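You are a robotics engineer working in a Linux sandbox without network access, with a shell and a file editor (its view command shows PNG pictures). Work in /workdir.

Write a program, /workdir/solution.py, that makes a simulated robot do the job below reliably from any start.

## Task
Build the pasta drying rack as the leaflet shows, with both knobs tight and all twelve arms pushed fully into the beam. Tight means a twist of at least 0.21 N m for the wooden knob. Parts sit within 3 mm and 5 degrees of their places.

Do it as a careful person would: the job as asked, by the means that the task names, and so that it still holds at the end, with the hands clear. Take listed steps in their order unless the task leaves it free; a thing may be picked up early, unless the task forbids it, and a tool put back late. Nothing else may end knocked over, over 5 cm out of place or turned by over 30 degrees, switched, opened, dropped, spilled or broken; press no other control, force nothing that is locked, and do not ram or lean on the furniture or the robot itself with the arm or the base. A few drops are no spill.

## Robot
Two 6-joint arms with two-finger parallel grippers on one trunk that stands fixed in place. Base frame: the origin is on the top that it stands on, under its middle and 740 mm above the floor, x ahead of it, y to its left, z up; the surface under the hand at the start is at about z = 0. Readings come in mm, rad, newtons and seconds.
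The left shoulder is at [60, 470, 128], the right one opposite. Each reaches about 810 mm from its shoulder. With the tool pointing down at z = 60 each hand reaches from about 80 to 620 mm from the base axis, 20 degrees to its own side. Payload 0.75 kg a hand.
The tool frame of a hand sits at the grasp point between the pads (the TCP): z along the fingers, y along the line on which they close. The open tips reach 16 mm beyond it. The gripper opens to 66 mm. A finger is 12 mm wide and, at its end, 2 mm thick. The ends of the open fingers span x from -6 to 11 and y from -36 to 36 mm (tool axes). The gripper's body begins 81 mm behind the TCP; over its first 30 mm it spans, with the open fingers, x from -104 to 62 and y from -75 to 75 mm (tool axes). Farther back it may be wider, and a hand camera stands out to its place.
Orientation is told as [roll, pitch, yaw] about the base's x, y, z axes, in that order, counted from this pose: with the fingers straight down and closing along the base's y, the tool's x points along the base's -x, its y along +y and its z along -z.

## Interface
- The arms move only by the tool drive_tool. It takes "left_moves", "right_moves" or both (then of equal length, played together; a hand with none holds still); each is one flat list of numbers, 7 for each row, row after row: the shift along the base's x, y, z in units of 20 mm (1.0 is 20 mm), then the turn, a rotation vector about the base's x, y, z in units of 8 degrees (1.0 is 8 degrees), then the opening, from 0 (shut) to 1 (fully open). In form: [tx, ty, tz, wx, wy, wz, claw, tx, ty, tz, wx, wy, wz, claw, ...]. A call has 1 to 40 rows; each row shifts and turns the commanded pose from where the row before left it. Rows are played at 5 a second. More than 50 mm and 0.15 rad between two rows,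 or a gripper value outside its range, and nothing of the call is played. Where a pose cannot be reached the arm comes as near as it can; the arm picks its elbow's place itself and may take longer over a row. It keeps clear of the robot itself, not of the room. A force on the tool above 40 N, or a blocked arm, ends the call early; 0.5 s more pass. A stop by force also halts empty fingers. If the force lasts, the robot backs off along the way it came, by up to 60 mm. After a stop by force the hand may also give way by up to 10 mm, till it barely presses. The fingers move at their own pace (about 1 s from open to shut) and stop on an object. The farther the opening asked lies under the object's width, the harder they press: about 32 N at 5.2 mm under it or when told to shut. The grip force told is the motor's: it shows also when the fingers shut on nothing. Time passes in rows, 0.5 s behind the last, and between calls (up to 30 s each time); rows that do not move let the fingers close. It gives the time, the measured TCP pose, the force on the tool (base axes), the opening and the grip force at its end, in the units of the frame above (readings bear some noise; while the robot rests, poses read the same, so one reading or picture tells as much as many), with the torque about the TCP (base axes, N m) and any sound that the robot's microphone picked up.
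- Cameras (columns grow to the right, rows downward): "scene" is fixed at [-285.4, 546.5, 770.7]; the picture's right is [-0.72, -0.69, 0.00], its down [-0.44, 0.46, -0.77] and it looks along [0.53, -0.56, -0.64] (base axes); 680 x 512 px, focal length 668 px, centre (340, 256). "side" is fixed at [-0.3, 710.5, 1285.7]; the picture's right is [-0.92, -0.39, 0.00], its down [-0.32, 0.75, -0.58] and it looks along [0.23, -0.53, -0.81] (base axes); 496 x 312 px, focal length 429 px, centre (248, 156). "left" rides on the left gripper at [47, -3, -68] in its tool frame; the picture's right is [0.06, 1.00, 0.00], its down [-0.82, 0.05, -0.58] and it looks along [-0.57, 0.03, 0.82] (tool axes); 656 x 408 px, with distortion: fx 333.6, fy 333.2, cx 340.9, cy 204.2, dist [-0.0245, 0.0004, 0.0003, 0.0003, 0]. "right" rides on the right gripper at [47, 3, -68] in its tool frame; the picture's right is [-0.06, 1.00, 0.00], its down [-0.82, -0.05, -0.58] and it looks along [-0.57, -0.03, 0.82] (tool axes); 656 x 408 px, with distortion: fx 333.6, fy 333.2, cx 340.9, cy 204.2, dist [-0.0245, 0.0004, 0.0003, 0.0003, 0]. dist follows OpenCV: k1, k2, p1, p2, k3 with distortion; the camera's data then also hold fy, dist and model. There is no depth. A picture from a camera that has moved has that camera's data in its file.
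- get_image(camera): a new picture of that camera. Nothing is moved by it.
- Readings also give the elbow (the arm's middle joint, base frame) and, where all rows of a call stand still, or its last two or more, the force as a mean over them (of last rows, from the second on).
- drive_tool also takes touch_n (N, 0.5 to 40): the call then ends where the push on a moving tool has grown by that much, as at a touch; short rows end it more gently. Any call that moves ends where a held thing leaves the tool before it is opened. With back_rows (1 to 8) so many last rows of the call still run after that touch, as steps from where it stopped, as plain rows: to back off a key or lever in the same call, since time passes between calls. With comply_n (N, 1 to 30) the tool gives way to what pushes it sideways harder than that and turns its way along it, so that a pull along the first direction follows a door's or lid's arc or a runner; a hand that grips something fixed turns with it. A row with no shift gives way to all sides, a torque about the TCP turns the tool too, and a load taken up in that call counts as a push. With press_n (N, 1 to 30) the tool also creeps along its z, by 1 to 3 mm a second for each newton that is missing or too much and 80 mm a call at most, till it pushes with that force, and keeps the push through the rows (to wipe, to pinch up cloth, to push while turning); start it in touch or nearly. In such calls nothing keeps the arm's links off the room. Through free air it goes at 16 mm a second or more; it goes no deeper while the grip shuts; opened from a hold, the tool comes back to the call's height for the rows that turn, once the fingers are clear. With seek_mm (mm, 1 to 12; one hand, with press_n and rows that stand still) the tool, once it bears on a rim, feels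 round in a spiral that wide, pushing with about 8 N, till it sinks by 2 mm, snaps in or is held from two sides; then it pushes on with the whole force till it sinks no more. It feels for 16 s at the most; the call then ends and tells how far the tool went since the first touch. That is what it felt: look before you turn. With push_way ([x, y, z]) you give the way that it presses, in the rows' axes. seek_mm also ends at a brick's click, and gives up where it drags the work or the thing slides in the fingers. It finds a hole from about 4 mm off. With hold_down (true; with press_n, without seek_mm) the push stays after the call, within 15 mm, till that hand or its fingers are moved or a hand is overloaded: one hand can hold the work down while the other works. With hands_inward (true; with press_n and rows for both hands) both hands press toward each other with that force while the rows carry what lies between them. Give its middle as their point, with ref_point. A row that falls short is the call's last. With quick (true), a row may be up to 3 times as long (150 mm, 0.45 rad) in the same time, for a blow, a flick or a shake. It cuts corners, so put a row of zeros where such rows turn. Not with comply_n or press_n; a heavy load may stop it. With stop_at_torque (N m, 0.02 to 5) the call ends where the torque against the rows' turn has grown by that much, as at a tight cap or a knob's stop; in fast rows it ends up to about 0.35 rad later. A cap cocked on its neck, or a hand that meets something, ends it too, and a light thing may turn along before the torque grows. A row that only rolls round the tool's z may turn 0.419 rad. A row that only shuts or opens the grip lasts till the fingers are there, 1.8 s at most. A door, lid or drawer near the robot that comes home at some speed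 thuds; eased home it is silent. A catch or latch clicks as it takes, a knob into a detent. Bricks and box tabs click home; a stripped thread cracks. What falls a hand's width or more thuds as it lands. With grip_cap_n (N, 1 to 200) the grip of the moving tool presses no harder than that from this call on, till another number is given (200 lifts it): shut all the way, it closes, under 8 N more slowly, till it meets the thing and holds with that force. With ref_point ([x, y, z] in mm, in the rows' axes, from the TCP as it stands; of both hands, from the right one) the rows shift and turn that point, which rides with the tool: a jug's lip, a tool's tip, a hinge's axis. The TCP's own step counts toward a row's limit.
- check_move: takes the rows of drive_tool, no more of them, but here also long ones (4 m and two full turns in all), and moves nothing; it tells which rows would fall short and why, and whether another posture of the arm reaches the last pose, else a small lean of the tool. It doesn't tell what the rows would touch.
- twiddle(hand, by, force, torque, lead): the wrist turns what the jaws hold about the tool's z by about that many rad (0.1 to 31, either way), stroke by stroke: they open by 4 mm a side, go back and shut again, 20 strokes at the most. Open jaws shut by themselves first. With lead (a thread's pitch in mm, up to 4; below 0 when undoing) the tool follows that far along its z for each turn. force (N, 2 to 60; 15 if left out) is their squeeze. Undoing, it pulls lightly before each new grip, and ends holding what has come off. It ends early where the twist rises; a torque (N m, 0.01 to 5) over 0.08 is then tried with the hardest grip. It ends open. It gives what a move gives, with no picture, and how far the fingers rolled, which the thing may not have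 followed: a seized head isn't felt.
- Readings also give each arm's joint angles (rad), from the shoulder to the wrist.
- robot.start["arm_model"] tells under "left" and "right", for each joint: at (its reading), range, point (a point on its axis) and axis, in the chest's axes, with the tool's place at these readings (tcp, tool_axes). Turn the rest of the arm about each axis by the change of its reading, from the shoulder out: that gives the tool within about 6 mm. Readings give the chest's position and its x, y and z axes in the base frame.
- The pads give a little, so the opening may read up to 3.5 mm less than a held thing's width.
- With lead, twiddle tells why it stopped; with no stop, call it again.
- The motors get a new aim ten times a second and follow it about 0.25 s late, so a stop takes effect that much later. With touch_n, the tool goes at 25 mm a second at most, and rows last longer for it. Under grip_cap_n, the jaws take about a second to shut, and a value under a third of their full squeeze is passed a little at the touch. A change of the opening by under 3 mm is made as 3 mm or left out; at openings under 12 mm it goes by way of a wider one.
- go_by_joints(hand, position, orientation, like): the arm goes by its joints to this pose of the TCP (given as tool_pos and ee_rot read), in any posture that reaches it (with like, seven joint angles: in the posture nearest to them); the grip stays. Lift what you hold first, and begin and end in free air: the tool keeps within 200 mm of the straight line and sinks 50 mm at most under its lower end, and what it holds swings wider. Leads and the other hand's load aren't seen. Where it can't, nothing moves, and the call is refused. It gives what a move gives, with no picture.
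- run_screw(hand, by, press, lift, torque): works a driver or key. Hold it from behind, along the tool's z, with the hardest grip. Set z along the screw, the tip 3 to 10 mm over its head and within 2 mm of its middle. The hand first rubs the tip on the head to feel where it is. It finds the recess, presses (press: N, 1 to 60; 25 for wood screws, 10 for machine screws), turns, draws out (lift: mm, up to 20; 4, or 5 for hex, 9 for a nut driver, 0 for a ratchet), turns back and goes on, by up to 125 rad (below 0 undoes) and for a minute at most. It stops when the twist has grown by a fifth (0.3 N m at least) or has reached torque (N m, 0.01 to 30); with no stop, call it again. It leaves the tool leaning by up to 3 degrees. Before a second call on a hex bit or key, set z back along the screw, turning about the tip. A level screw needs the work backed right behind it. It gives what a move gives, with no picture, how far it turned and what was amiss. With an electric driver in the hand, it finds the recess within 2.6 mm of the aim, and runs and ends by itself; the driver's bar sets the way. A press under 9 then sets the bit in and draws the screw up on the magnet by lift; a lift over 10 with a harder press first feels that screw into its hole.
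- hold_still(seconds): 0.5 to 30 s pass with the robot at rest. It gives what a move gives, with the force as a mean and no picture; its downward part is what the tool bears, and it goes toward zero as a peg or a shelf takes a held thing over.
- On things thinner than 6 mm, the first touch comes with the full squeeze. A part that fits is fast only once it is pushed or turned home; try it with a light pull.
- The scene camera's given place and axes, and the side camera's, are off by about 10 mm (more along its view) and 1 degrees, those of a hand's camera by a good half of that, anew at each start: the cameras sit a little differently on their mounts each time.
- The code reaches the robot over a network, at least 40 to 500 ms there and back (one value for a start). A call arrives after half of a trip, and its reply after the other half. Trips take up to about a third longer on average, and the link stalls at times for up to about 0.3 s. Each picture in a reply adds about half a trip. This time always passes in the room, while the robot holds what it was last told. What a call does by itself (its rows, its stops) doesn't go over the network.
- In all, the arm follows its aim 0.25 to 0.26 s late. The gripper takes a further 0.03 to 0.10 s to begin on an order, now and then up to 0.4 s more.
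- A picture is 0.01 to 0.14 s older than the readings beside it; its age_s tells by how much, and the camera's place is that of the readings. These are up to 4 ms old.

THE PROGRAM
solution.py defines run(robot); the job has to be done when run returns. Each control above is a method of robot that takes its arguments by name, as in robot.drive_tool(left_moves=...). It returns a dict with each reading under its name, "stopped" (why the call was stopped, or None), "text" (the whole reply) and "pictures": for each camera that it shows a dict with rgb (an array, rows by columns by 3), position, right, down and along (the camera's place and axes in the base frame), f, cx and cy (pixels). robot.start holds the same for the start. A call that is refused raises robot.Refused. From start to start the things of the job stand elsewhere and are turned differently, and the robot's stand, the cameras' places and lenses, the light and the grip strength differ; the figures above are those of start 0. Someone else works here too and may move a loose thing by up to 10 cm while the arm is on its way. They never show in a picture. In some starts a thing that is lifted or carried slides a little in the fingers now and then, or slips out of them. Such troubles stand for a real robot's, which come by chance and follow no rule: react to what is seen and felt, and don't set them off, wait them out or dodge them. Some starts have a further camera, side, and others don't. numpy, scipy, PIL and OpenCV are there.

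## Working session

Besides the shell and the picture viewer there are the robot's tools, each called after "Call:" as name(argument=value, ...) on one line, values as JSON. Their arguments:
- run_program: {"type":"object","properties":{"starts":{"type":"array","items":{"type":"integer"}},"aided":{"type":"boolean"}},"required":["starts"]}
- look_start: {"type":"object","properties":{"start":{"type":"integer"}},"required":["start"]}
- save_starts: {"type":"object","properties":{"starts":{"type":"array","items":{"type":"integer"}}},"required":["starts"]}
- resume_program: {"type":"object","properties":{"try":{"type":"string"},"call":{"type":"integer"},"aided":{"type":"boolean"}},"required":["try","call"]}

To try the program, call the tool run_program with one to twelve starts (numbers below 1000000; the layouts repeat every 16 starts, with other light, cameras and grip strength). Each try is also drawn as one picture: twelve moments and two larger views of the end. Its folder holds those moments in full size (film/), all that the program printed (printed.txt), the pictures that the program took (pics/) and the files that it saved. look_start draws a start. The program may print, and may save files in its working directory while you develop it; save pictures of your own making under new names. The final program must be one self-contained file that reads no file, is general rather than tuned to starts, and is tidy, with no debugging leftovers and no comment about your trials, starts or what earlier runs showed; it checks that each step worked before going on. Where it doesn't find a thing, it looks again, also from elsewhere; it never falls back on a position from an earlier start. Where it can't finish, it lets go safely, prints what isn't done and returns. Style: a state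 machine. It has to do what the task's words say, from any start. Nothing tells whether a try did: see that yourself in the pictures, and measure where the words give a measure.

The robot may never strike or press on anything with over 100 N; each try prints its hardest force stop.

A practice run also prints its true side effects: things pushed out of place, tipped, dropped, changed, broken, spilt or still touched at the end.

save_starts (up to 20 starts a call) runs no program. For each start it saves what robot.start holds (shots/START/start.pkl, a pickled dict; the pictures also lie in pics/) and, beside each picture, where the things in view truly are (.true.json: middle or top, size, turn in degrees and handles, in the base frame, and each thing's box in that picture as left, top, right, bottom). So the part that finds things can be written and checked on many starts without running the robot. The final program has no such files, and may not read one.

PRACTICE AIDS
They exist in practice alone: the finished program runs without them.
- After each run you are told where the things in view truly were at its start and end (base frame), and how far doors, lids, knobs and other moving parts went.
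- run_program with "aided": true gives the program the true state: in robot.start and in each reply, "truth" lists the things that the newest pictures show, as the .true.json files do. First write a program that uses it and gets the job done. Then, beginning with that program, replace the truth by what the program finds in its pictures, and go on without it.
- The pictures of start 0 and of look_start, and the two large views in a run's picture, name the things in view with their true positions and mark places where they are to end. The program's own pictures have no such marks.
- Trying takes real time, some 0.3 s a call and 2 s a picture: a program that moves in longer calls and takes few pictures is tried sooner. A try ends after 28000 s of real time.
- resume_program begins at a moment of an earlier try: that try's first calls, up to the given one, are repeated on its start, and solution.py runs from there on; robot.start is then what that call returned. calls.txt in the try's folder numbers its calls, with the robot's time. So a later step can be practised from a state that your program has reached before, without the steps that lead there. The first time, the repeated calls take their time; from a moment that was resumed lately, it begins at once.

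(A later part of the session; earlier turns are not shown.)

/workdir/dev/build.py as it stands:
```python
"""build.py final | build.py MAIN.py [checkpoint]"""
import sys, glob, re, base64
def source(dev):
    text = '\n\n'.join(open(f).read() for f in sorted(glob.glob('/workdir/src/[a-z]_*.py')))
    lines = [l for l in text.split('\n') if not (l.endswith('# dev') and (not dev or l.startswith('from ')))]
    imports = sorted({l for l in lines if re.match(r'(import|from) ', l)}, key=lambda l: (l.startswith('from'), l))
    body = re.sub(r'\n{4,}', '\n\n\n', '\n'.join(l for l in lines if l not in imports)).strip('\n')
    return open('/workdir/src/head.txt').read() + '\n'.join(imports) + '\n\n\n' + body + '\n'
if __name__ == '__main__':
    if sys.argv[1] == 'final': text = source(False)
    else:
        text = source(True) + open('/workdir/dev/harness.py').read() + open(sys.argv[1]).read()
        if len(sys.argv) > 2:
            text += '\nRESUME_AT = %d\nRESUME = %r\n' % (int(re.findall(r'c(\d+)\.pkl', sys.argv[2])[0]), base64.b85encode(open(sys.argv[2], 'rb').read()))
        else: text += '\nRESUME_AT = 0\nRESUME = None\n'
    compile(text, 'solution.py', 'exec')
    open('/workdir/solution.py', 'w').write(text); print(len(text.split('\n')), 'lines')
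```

View /workdir/tmp/m.png

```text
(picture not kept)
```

```bash
cd /workdir && cat src/e_belief.py src/f_hand.py src/g_room.py
```

```text
from d_arm import *  # dev
from types import SimpleNamespace


# ---------------------------------------------------------------- what is known of where things are

class Node:
    """An estimated pose, given in the axes of its parent (or of the base frame)."""

    def __init__(self, T, parent=None):
        self.T, self.parent, self.index = T, parent, None

    def motion(self):
        return np.eye(6)

    def nudge(self, xi):
        self.T = self.T @ step(xi)

    @property
    def world(self):
        return self.T if self.parent is None else self.parent.world @ self.T

    @property
    def place(self):
        return self.world[:3, 3]


class Linkage(Node):
    """An arm from shoulder to tool. What is estimated is how far its joint readings are off."""

    def __init__(self, parent):
        super().__init__(np.eye(4), parent)
        self.q, self.offsets = np.zeros(6), np.zeros(6)

    def read(self, q):
        self.q, self.T = q, fk(q + self.offsets)

    def motion(self):
        return jacobian(self.q + self.offsets)

    def nudge(self, xi):
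        self.offsets = self.offsets + xi
        self.read(self.q)


class Belief:
    """One Kalman filter over a tree of poses: arms, cameras and parts."""

    def __init__(self):
        self.nodes, self.P = [], np.zeros((0, 0))

    def add(self, node, covariance):
        node.index = slice(len(self.P), len(self.P) + 6)
        self.nodes.append(node)
        self.P = np.pad(self.P, (0, 6))
        self.loosen(node, covariance)
        return node

    def loosen(self, node, covariance):
        self.P[node.index, node.index] += covariance

    def fade(self, node, keep, covariance):
        """Forgets part of what is known of a node, towards the given covariance."""
        self.P[node.index] *= keep
        self.P[:, node.index] *= keep
        self.loosen(node, (1 - keep ** 2) * covariance)

    def reset(self, node, T, covariance, parent=None):
        node.T, node.parent = T, parent
        self.fade(node, 0.0, covariance)

    def locate(self, node):
        """A node's pose in the base frame, and how it moves with the state."""
        if node is None:
            return np.eye(4), np.zeros((6, len(self.P)))
        T, J = self.locate(node.parent)
        J = adjoint(inv(node.T)) @ J
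        J[:, node.index] += node.motion()
        return T @ node.T, J

    def relative(self, origin, node):
        (A, JA), (B, JB) = self.locate(origin), self.locate(node)
        T = inv(A) @ B
        return T, JB - adjoint(inv(T)) @ JA

    def predict(self, origin, node):
        T, J = self.relative(origin, node)
        return T, J @ self.P @ J.T

    def innovation(self, origin, node, fit, noise):
        T, J = self.relative(origin, node)
        axes, rows = np.linalg.qr(fit.rows)
        H = rows @ J
        return H, axes.T @ fit.values - rows @ between(fit.T, T), np.eye(len(H)) + rows @ noise @ rows.T + H @ self.P @ H.T

    def surprise(self, origin, node, fit, noise):
        """The squared Mahalanobis distance of a measurement from what is expected."""
        _, miss, S = self.innovation(origin, node, fit, noise)
        return float(miss @ np.linalg.solve(S, miss))

    def measure(self, origin, node, fit, noise):
        H, miss, S = self.innovation(origin, node, fit, noise)
        gain = np.linalg.solve(S, H @ self.P).T
        change = gain @ miss
        self.P -= gain @ S @ gain.T
        self.P = (self.P + self.P.T) / 2 + np.diag((0.03 * change) ** 2)   # room for the error of linearising
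        for each in self.nodes:
            each.nudge(change[each.index])

    def tether(self, node, T, covariance):
        """Takes in that a node cannot stray far from the pose T."""
        self.measure(node.parent, node, SimpleNamespace(T=T, rows=1000 * np.eye(6), values=np.zeros(6)), covariance)


def turned(covariance, R):
    """A pose covariance given in outer axes, in those of a thing whose orientation is R."""
    A = adjoint(pose(R.T))
    return A @ covariance @ A.T
from e_belief import *  # dev


# ---------------------------------------------------------------- the hands

OPEN = 66.0                                                   # the widest gap between the fingers
LEVERS = np.array([520, 520, 430, 200, 220, 120])              # mm that the hand sweeps per radian of each joint
STIFFNESS = np.array([43, 265, 227, 10, 37, 10.4]) * 1000     # N mm per radian
SLACK = spread(0.7, 0.2)                                       # what the model of an arm leaves unexplained


class Trouble(Exception):
    """A step did not go as it should."""


def travel(a, b):
    return norm((a - b) * LEVERS, axis=-1)


def sag(q):
    """How far each joint's aim has to lead it to bear the arm's weight."""
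    L = links(q)
    axes, origins = np.einsum('...jab,jb->...ja', L[..., :3, :3], AXES), L[..., :3, 3]
    gripper = origins[..., 5:, :] + 90 * L[..., 5:, :3, 0]
    moments = np.cross(axes, gripper - origins)[..., 2]
    moments[..., 1] += 0.8 * np.cross(axes[..., 1, :], origins[..., 2, :])[..., 2]
    return moments * [0, 0.5, 0.5, 1.2, 0.6, 0] * DEG / 300


def play(q):
    """How far friction lets each joint trail its aim. The shoulder's grows with its load."""
    return np.array([0.17, 0.33, 0.38, 0.15, 0.18, 0.22]) * DEG + np.abs(sag(q)) * [0, 0.5, 0, 0, 0, 0]


ARM_BALLS = {1: [(0, 0, z, 32) for z in range(120, 271, 50)] + [(30, 0, 300, 50), (0, 30, 300, 26), (0, -30, 300, 26)],
             2: [(0, 0, 0, 62)] + [(x, 0, 0, 55) for x in range(60, 301, 60)],
             4: [(45, 0, 0, 46)]}
BODY_BALLS = [(0, -35, -98, 33), (0, 0, -110, 40), (0, 35, -98, 33), (53, 0, -76, 16), (32, 0, -88, 14),
              (-50, 0, -122, 24), (-82, 0, -110, 35)]
FINGER_BALLS = [(1, 1.5, 13, 3), (6, 1.5, 13, 3), (0, 3.5, 6, 4.5), (7, 3.5, 6, 4.5), (-2, 5.5, -3, 6), (7, 5.5, -3, 6),
                (-4, 9, -15, 8.5), (7, 9, -15, 8.5), (-7, 13, -30, 12), (6, 13, -30, 12), (0, 18, -55, 23), (0, 22, -85, 25)]


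class Hand:
    """One arm with its gripper and camera: its readings, its estimated pose and the rows that move it."""

    def __init__(self, name, belief, start):
        self.name, self.belief = name, belief
        self.side = 1 if name == 'left' else -1
        self.stand = belief.add(Node(shift(60, 470 * self.side, 128)), spread((5, 5, 3), 0.4))
        self.linkage = belief.add(Linkage(self.stand), np.diag(np.square(np.array([1.2, 0.6, 0.6, 2.5, 1.8, 2.2]) * DEG)))
        self.tool = belief.add(Node(np.eye(4), self.linkage), SLACK)
        self.read(start)
        mount = inv(self.tool.world) @ View(start['pictures'][name]).given
        self.camera = belief.add(Node(mount, self.tool), spread((3.5, 3.5, 6), 0.45))
        self.opening, self.width = OPEN, 0.0   # the gap asked for, and the width of what is gripped
        self.load, self.origin = None, None    # the part that rides with the tool, and where it lay
        self.forget_aim()
        self.samples += 8

    @property
    def q(self):
        return self.linkage.q

    @property
    def home(self):
        """The posture in which the arm is out of the other's way."""
        return np.array([0.25 if self.side > 0 else 0.1, -0.45, 1.75, 0, 1.6, 0])

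    def read(self, reply):
        def reading(key):
            return np.array(reply[f'{self.name}_{key}'], float)

        q = reading('joint angles')[[0, 1, 3, 4, 5, 6]] * [-self.side, 1, 1, -self.side, 1, -self.side]
        told = pose(Rotation.from_euler('xyz', reading('ee_rot')).as_matrix() @ ry(np.pi),
                    reading('tool_pos') - (60, 470 * self.side, 128))
        weights = np.array([1, 1, 1, 200, 200, 200]) / 300
        J = weights[:, None] * jacobian(q)
        q = q + np.linalg.solve(J.T @ J + np.eye(6), J.T @ (weights * between(fk(q), told)))
        moved = travel(q, self.q)
        if moved > 1.2:
            keep = 0.85 * np.exp(-moved / 500)
            self.tool.T = step(keep * between(np.eye(4), self.tool.T))
            self.belief.fade(self.tool, keep, SLACK)
        else:
            self.belief.fade(self.tool, 0.98, SLACK)
        self.linkage.read(q)
        self.gap, self.force, self.torque = float(reading('finger_gap')), reading('ft_force'), reading('torque')

    def posture(self, T):
        """The joint readings at which the tool truly is at T (one pose or a stack)."""
        return ik(inv(self.stand.T) @ T @ inv(self.tool.T)) - self.linkage.offsets

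    def pose_at(self, q):
        return self.stand.T @ fk(q + self.linkage.offsets) @ self.tool.T

    def line(self, A, B):
        """Postures along the straight way between two tool poses."""
        xi = between(A, B)
        count = int(max(norm(xi[:3]) / 10, norm(xi[3:]) / 0.05)) + 2
        return self.posture(np.array([A @ step(t * xi) for t in np.linspace(0, 1, count)]))

    def balls(self, q, gap, extra=()):
        """Centres, for each of a stack of postures, and radii of balls that fill arm, gripper and fingers."""
        L = self.stand.T @ links(q + self.linkage.offsets)
        fingers = [(x, s * (gap / 2 + y), z, r) for x, y, z, r in FINGER_BALLS for s in (-1, 1)]
        groups = [(L[:, j], np.array(balls, float)) for j, balls in ARM_BALLS.items()]
        groups.append((L[:, 5] @ FLANGE @ self.tool.T, np.array(BODY_BALLS + fingers + list(extra))))
        centres = [balls[:, :3] @ np.swapaxes(T[:, :3, :3], 1, 2) + T[:, None, :3, 3] for T, balls in groups]
        return np.concatenate(centres, 1), np.concatenate([balls[:, 3] for _, balls in groups])

    def forget_aim(self):
        """The robot has set its aim to about where the arm stands."""
        self.aim, self.course = self.q + sag(self.q), self.q.copy()
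        self.way, self.push, self.samples = np.zeros(6), np.zeros(6), np.full(6, 0.3)

    def learn_aim(self, before):
        """Where the joints come to rest after a move through free air tells what the robot's aim truly is."""
        telling = (np.abs(self.q - before) * LEVERS > 4) & (np.abs(self.way) == 1)
        self.samples = np.minimum(self.samples + telling, 25)
        self.aim = self.aim - telling * (self.aim - self.q - sag(self.q) - self.way * play(self.q)) / self.samples

    def leads(self, q, force, point=(0, 0, 0)):
        """How far each joint's aim has to lead it for a point of the tool to exert the force."""
        pull = self.pose_at(q)[:3, :3].T @ force
        return jacobian(q + self.linkage.offsets).T @ np.concatenate([pull, np.cross(point, pull)]) / STIFFNESS

    @property
    def twist(self):
        """The torque (N m) exerted about the fingers' axis: the mean of what the wrist's lag and its motor tell."""
        lag = (self.aim - self.q - play(self.q))[5]
        return (lag * STIFFNESS[5] / 1000 - self.torque @ self.tool.world[:3, 2]) / 2

    def aims(self, path, force=None, point=(0, 0, 0)):
        """The aims that lead the arm through these postures, ahead of its sag and friction.

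        In free air they start from where the arm truly is. With a force, to be exerted at a point of the tool by
        the end, they carry on the course of the aims before, from which a touch may have kept the arm."""
        corners = [self.q if force is None and not self.push.any() else self.course, *map(within_limits, path)]
        fine = np.concatenate([np.linspace(a, b, int(travel(a, b) / 5) + 2 + 6 // len(path))[1:]
                               for a, b in zip(corners, corners[1:])])
        bias = self.aim - corners[0] - sag(corners[0]) - self.way * play(corners[0]) - self.push
        push = np.zeros(6) if force is None else self.leads(fine[-1], force, point)
        aims, last = [self.aim], corners[0]
        for q, trail, lead in zip(fine, play(fine), sag(fine) + np.linspace(self.push, push, len(fine) + 1)[1:]):
            self.way = np.clip(self.way + (q - last) * LEVERS / 0.8, -1, 1)
            bias = bias * np.exp(-travel(q, last) / 300)
            aims.append(q + lead + self.way * trail + bias)
            last = q
        self.aim, self.course, self.push = aims[-1], fine[-1], push
        return np.array(aims)

    def easing(self, force=(0, 0, 0)):
        """The aims that take all push but this force off the arm where it stands."""
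        self.course, self.way, self.push = self.q.copy(), np.zeros(6), self.leads(self.q, force)
        aims = np.linspace(self.aim, self.q + sag(self.q) + self.push, 8)
        self.aim = aims[-1]
        return aims

    def rows(self, aims, speed, least=0):
        """Rows for drive_tool that go through these aims, `least` of them or more."""
        T = fk(aims)
        turns = np.arccos(np.clip((np.einsum('nij,nij->n', T[1:, :3, :3], T[:-1, :3, :3]) - 1) / 2, -1, 1))
        effort = np.max([norm(np.diff(T[:, :3, 3], axis=0), axis=1) / 46, turns / 0.138,
                         np.abs(np.diff(aims, axis=0)).max(1) / 0.22], 0)
        done = np.concatenate([[0], np.cumsum(effort + 1e-9)])
        count = max(int(done[-1] / speed) + 1, least - 2)
        single = count == 1 and done[-1] < 0.3 and not least
        paces = np.array([1] if single else [0.5] + [1] * (count - 1) + [0.5, 0.15])
        marks = np.concatenate([[0], np.cumsum(paces)]) * done[-1] / paces.sum()
        T = fk(np.array([np.interp(marks, done, aim) for aim in aims.T]).T)
        return [self.row(B[:3, 3] - A[:3, 3], rvec(B[:3, :3] @ A[:3, :3].T)) for A, B in zip(T, T[1:])]

    def row(self, move=(0, 0, 0), turn=(0, 0, 0)):
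        return [float(v) for v in (*np.divide(move, 20), *np.divide(turn, 8 * DEG), self.opening / OPEN)]
from f_hand import *  # dev
from scipy.sparse.csgraph import dijkstra


# ---------------------------------------------------------------- the room, and ways through it

COUNTS = {'base': 1, 'beam': 1, 'post': 2, 'foot': 2, 'arm': 12, 'knob': 2}
MARGIN = 20.0   # mm to keep from everything on a free move
SURE = 4.0      # outline points that suffice to tell a post's stud from its tenon


class Part(Node):
    """A thing on the table. Once it is in the rack, `seat` tells where. `fit` is how it showed last.

    `sense` sums up how much the pictures speak for its lying this way round."""

    def __init__(self, kind, T, parent):
        super().__init__(T, parent)
        self.kind, self.seat, self.fit, self.sense = kind, None, None, SURE

    @property
    def shape(self):
        return SHAPES[self.kind]

    def balls(self, T):
        balls = self.shape.balls()
        return np.column_stack([apply(T, balls[:, :3]), balls[:, 3]])


class Solids:
    """Rounded boxes and balls to keep clear of."""

    def __init__(self, shapes=()):
        self.items, self.balls = [], np.zeros((0, 4))
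        self.shapes(shapes)

    def arm(self, hand, postures=()):
        centres, radii = hand.balls(np.array([hand.q, *postures]), hand.gap)
        self.balls = np.column_stack([centres.reshape(-1, 3), np.tile(radii, len(centres))])
        return self

    def box(self, low, high, T=np.eye(4), radius=0.0):
        self.items.append((inv(T @ shift(*np.add(low, high) / 2)), np.subtract(high, low) / 2, radius))

    def rod(self, a, b, radius):
        axis = unit(np.subtract(b, a))
        across = unit(np.cross(axis, [0.6, 0.5, 0.62]))
        self.box((0, 0, 0), (norm(np.subtract(b, a)), 0, 0), pose(np.array([axis, across, np.cross(axis, across)]).T, a), radius)

    def shapes(self, placed):
        for shape, T in placed:
            for low, high in shape.boxes:
                self.box(low, high, T)
            for a, b, radius in shape.rods:
                inset = min(radius, norm(b - a) / 2 - 1) * unit(b - a)
                self.rod(*apply(T, [a + inset, b - inset]), 1.1 * radius)
        return self

    def distance(self, centres, radii):
        """The least distance of the balls from the solids, for each set of centres."""
        least = np.full(centres.shape[:-1], 500.0)
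        for back, half, radius in self.items:
            out = np.abs(centres @ back[:3, :3].T + back[:3, 3]) - half
            least = np.minimum(least, np.sqrt((np.maximum(out, 0) ** 2).sum(-1)) + np.minimum(out.max(-1), 0) - radius)
        if len(self.balls):
            others, sizes = self.balls[:, :3], self.balls[:, 3]
            squares = (centres ** 2).sum(-1)[..., None] + (others ** 2).sum(-1) - 2 * centres @ others.T
            least = np.minimum(least, (np.sqrt(np.maximum(squares, 0)) - sizes).min(-1))
        return (least - radii).min(-1)


class Room:
    """Everything that has been found, and what that leaves free for the arms."""

    def __init__(self, start):
        self.belief = Belief()
        self.hands = [Hand(name, self.belief, start) for name in ('left', 'right')]
        self.cameras = {hand.name: hand.camera for hand in self.hands}
        self.cameras['scene'] = self.belief.add(Node(View(start['pictures']['scene']).given), spread((8, 8, 16), 0.9))
        self.parts, self.leaflet, self.trays = [], None, []
        self.hints, self.glimpses = [], []   # kinds and points: to look at yet, and where a part showed in part
        self.shunned, self.last_seen = [], {}   # tool poses at which a grasp has failed; where a lost part was
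        self.back_wall, self.right_wall, self.left_bound = 800.0, -760.0, 345.0

    def other(self, hand):
        return self.hands[hand is self.hands[0]]

    def all(self, kind):
        return [part for part in self.parts if part.kind == kind]

    def missing(self, kind):
        return COUNTS[kind] - len(self.all(kind))

    def forget(self, part):
        """The part is no longer where it was, and is to be looked for round there."""
        self.parts.remove(part)
        self.last_seen[part.kind] = [part.world] * (part.parent is None)
        self.hints += [(part.kind, part.place * [[1, 1, 0]] + off * EY) for off in (90, -90, 0)]
        self.hints.append((part.kind, part.balls(part.world)[[0, -1], :3] * [1, 1, 0]))

    def glimpse(self, kind, ends):
        if sum(norm((ends - before).mean(0)) < 40 for _, before in self.glimpses) < 3:
            self.glimpses.append((kind, ends))
            self.hints.append((kind, ends))

    def find_trays(self):
        """Arms that lie side by side are in a tray, which holds six of them across two combs."""
        rest = self.all('arm')
        while rest:
            T = rest[0].world
            places = apply(inv(T), [arm.place for arm in rest])
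            row = (np.abs(places[:, 0]) < 12) & (np.abs(places[:, 1]) < 220)
            if row.sum() > 1:
                self.trays.append((T, places[row, 1].max() - 220, places[row, 1].min() + 220))
            rest = [arm for arm, taken in zip(rest, row) if not taken]

    @property
    def base(self):
        return self.all('base')[0]

    def fixtures(self):
        """Walls, the robot's own stands, the leaflet and the neighbouring work place."""
        solids = Solids()
        solids.box((self.back_wall, -2000, -100), (2000, 2000, 2000))
        solids.box((-2000, -2000, -100), (2000, self.right_wall, 2000))
        for x, y, z in ((200, self.left_bound, 40), (200, 500, 150), (470, 440, 270)):
            solids.box((x, y, -100), (2000, 2000, z))
        solids.rod((0, 0, 0), (0, 0, 50), 52)
        solids.rod((0, 0, 50), (-180, 0, 585), 32)
        for hand in self.hands:
            x, y, _ = hand.stand.place
            solids.rod((x, y, 0), (x, y, 70), 100)
            solids.box((x - 200, y - 85, -20), (x + 85, y + 85, 0), radius=22)
        if self.leaflet is not None:
            solids.box((0, -212, 0), (6, 212, 302), self.leaflet.world @ pose(ry(30 * DEG)))
            solids.box((0, -212, 0), (190, 212, 4), self.leaflet.world)
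        return solids

    def obstacles(self, skip=(), table=True, fixtures=True):
        solids = self.fixtures() if fixtures else Solids()
        if table:
            solids.box((-2000, -2000, -500), (2000, 2000, 0))
        for T, low, high in self.trays:
            for x0, x1, top in ((-44, -36, 1), (-36, 36, -14), (36, 44, 1)):
                solids.box((x0, low, -19), (x1, high, top), T)
        return solids.shapes((part.shape, part.world) for part in self.parts if part not in skip)

    def route(self, hand, goal):
        """Postures that lead freely to the goal, if any: the shortest way over a random road map, checked as needed."""
        solids = self.obstacles([hand.load]).arm(self.other(hand))
        extra = () if hand.load is None else hand.load.balls(hand.load.T)
        gap, ends = max(hand.gap, hand.opening), np.array([hand.q, goal])
        at_ends = solids.distance(*hand.balls(ends, gap, extra))

        def free(q):
            needed = np.minimum((at_ends - 2 + 0.12 * travel(q[:, None], ends)).min(1), MARGIN)
            return (solids.distance(*hand.balls(q, gap, extra)) >= needed) & (stand_off(q) > min(*stand_off(ends), 12) - 2)

        def passable(a, b):
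            q = np.linspace(a, b, int(travel(a, b) / 14) + 2)
            return free(q[::5]).all() and free(q).all()

        if passable(*ends):
            return [goal]
        rng = np.random.default_rng(0)
        retreats = hand.posture(np.array([shift(z=up) @ T @ shift(z=-back) for T in hand.pose_at(ends)
                                          for up in (0, 40, 90, 160, 240) for back in (0, 50, 110) if up or back]))
        for count, scatter in ((10, 0.25), (100, 0.25), (250, 0.6)):
            drawn = ends[0] + rng.uniform(-0.1, 1.1, (count, 1)) * (ends[1] - ends[0]) + rng.normal(0, scatter, (count, 6))
            drawn[:, 1] -= rng.uniform(0, 0.6, count)
            stops = np.clip(np.concatenate([retreats, [hand.home], (ends + hand.home) / 2, drawn]), LOW, HIGH)
            stops = np.concatenate([ends, stops[free(stops)]])
            lengths, checked = travel(stops[:, None], stops) + 30, set()
            for _ in range(400):
                total, before = dijkstra(lengths, indices=1, return_predecessors=True)
                if not np.isfinite(total[0]):
                    break
                way = [0]
                while way[-1] != 1:
                    way.append(before[way[-1]])
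                for a, b in zip(way, way[1:]):
                    if (a, b) not in checked and not passable(stops[a], stops[b]):
                        lengths[a, b] = lengths[b, a] = np.inf
                        break
                    checked.add((a, b))
                else:
                    return list(stops[way[1:]])
        return []
```

```bash
cd /workdir && grep -n -E "TROUBLE|FOUND \[" runs/051_start70/notes.txt runs/051_start77/notes.txt runs/051_start76/notes.txt | cut -d/ -f2- | cut -c1-170; grep -l -i replay dev/*.py | head -20; cat dev/load.py
```

```text
051_start70/notes.txt:138:22 FOUND [1, 1, 2, 2, 8, 2] 758.2378615904098 -632.0
051_start70/notes.txt:506:137 TROUBLE stopped in row 14 (right hand): the force on the tool passed its limit at 44 N (the readings are from after the stop); the commanded
051_start70/notes.txt:3652:1055 TROUBLE the arm is not in its seat
051_start70/notes.txt:4056:1138 TROUBLE a part is nowhere to be seen: arm
051_start70/notes.txt:4149:1157 TROUBLE a part is nowhere to be seen: arm
051_start70/notes.txt:4250:1177 TROUBLE a part is nowhere to be seen: arm
051_start70/notes.txt:4328:1195 TROUBLE a part is nowhere to be seen: arm
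051_start70/notes.txt:4410:1214 TROUBLE a part is nowhere to be seen: arm
051_start70/notes.txt:4495:1233 TROUBLE a part is nowhere to be seen: arm
051_start70/notes.txt:4571:1251 TROUBLE a part is nowhere to be seen: arm
051_start70/notes.txt:4677:1272 TROUBLE a part is nowhere to be seen: arm
051_start77/notes.txt:143:22 FOUND [1, 1, 2, 2, 8, 2] 756.138146405932 -566.0
051_start77/notes.txt:839:209 TROUBLE the post is not where it was
051_start77/notes.txt:3059:954 TROUBLE no hand can take the arm
051_start77/notes.txt:3118:965 TROUBLE no hand can take the arm
051_start77/notes.txt:3177:977 TROUBLE no hand can take the arm
051_start77/notes.txt:3460:1046 TROUBLE no hand can take the arm
051_start77/notes.txt:3496:1053 TROUBLE no hand can take the arm
051_start77/notes.txt:3528:1059 TROUBLE no hand can take the arm
051_start77/notes.txt:3574:1069 TROUBLE no hand can take the arm
051_start77/notes.txt:3862:1137 TROUBLE no hand can take the arm
051_start77/notes.txt:3912:1148 TROUBLE the arm is not where it was
051_start77/notes.txt:3973:1160 TROUBLE no hand can take the arm
051_start77/notes.txt:4035:1172 TROUBLE no hand can take the arm
051_start77/notes.txt:4103:1187 TROUBLE no hand can take the arm
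051_start77/notes.txt:4136:1194 TROUBLE no hand can take the arm
051_start77/notes.txt:4171:1202 TROUBLE no hand can take the arm
051_start77/notes.txt:4230:1214 TROUBLE no hand can take the arm
051_start76/notes.txt:129:22 FOUND [1, 1, 2, 2, 11, 2] 755.6730853785659 -680.0
051_start76/notes.txt:294:50 TROUBLE stopped in row 6 (right hand): the held thing left the tool; the commanded pose is now the measured one
051_start76/notes.txt:507:115 TROUBLE the foot is not where it was
051_start76/notes.txt:3942:1106 TROUBLE no hand can take the arm
051_start76/notes.txt:3993:1118 TROUBLE a part is nowhere to be seen: arm
051_start76/notes.txt:4067:1136 TROUBLE a part is nowhere to be seen: arm
dev/replay.py
dev/t20.py
dev/t30.py
dev/t32.py
dev/t36.py
dev/t37.py
dev/t52.py
dev/t53.py
dev/up.py
"""from load import *; job = load('017_start14', 326): the current sources with a checkpoint."""
import sys, os, re
sys.path.insert(0, '/workdir/dev')
import build
exec(compile(build.source(True) + open('/workdir/dev/harness.py').read(), 'src', 'exec'), globals())
Dev.out = sys.stdout; Dev.save_pics = False
def load(run, n): return restore(open(f'/workdir/runs/{run}/c{n:04d}.pkl', 'rb').read(), None)
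import glob, json
def picture(run, n):
    """The picture of call n, and the last readings before it."""
    log = pickle.load(open(f'/workdir/runs/{run}/log.pkl', 'rb'))
    shots = [(k, kw['camera'], e) for k, c, kw, e in log if c == 'get_image']
    files = sorted(glob.glob(f'/workdir/runs/{run}/pics/*.png'), key=lambda f: int(os.path.basename(f).split('_')[0]))[-len(shots):]
    for (k, cam, e), f in zip(shots, files):
        if k == n:
            assert cam in f, (f, cam)
            return cam, dict(e['pictures'][cam], rgb=cv2.imread(f)[..., ::-1]), [e for j, c, kw, e in log if j <= n and 'left_tool_pos' in e][-1]
def sight_at(job, run, n):
    cam, pic, reading = picture(run, n)
    for hand in job.room.hands: hand.read(reading)
    return Sight(job.room, cam, pic)
```

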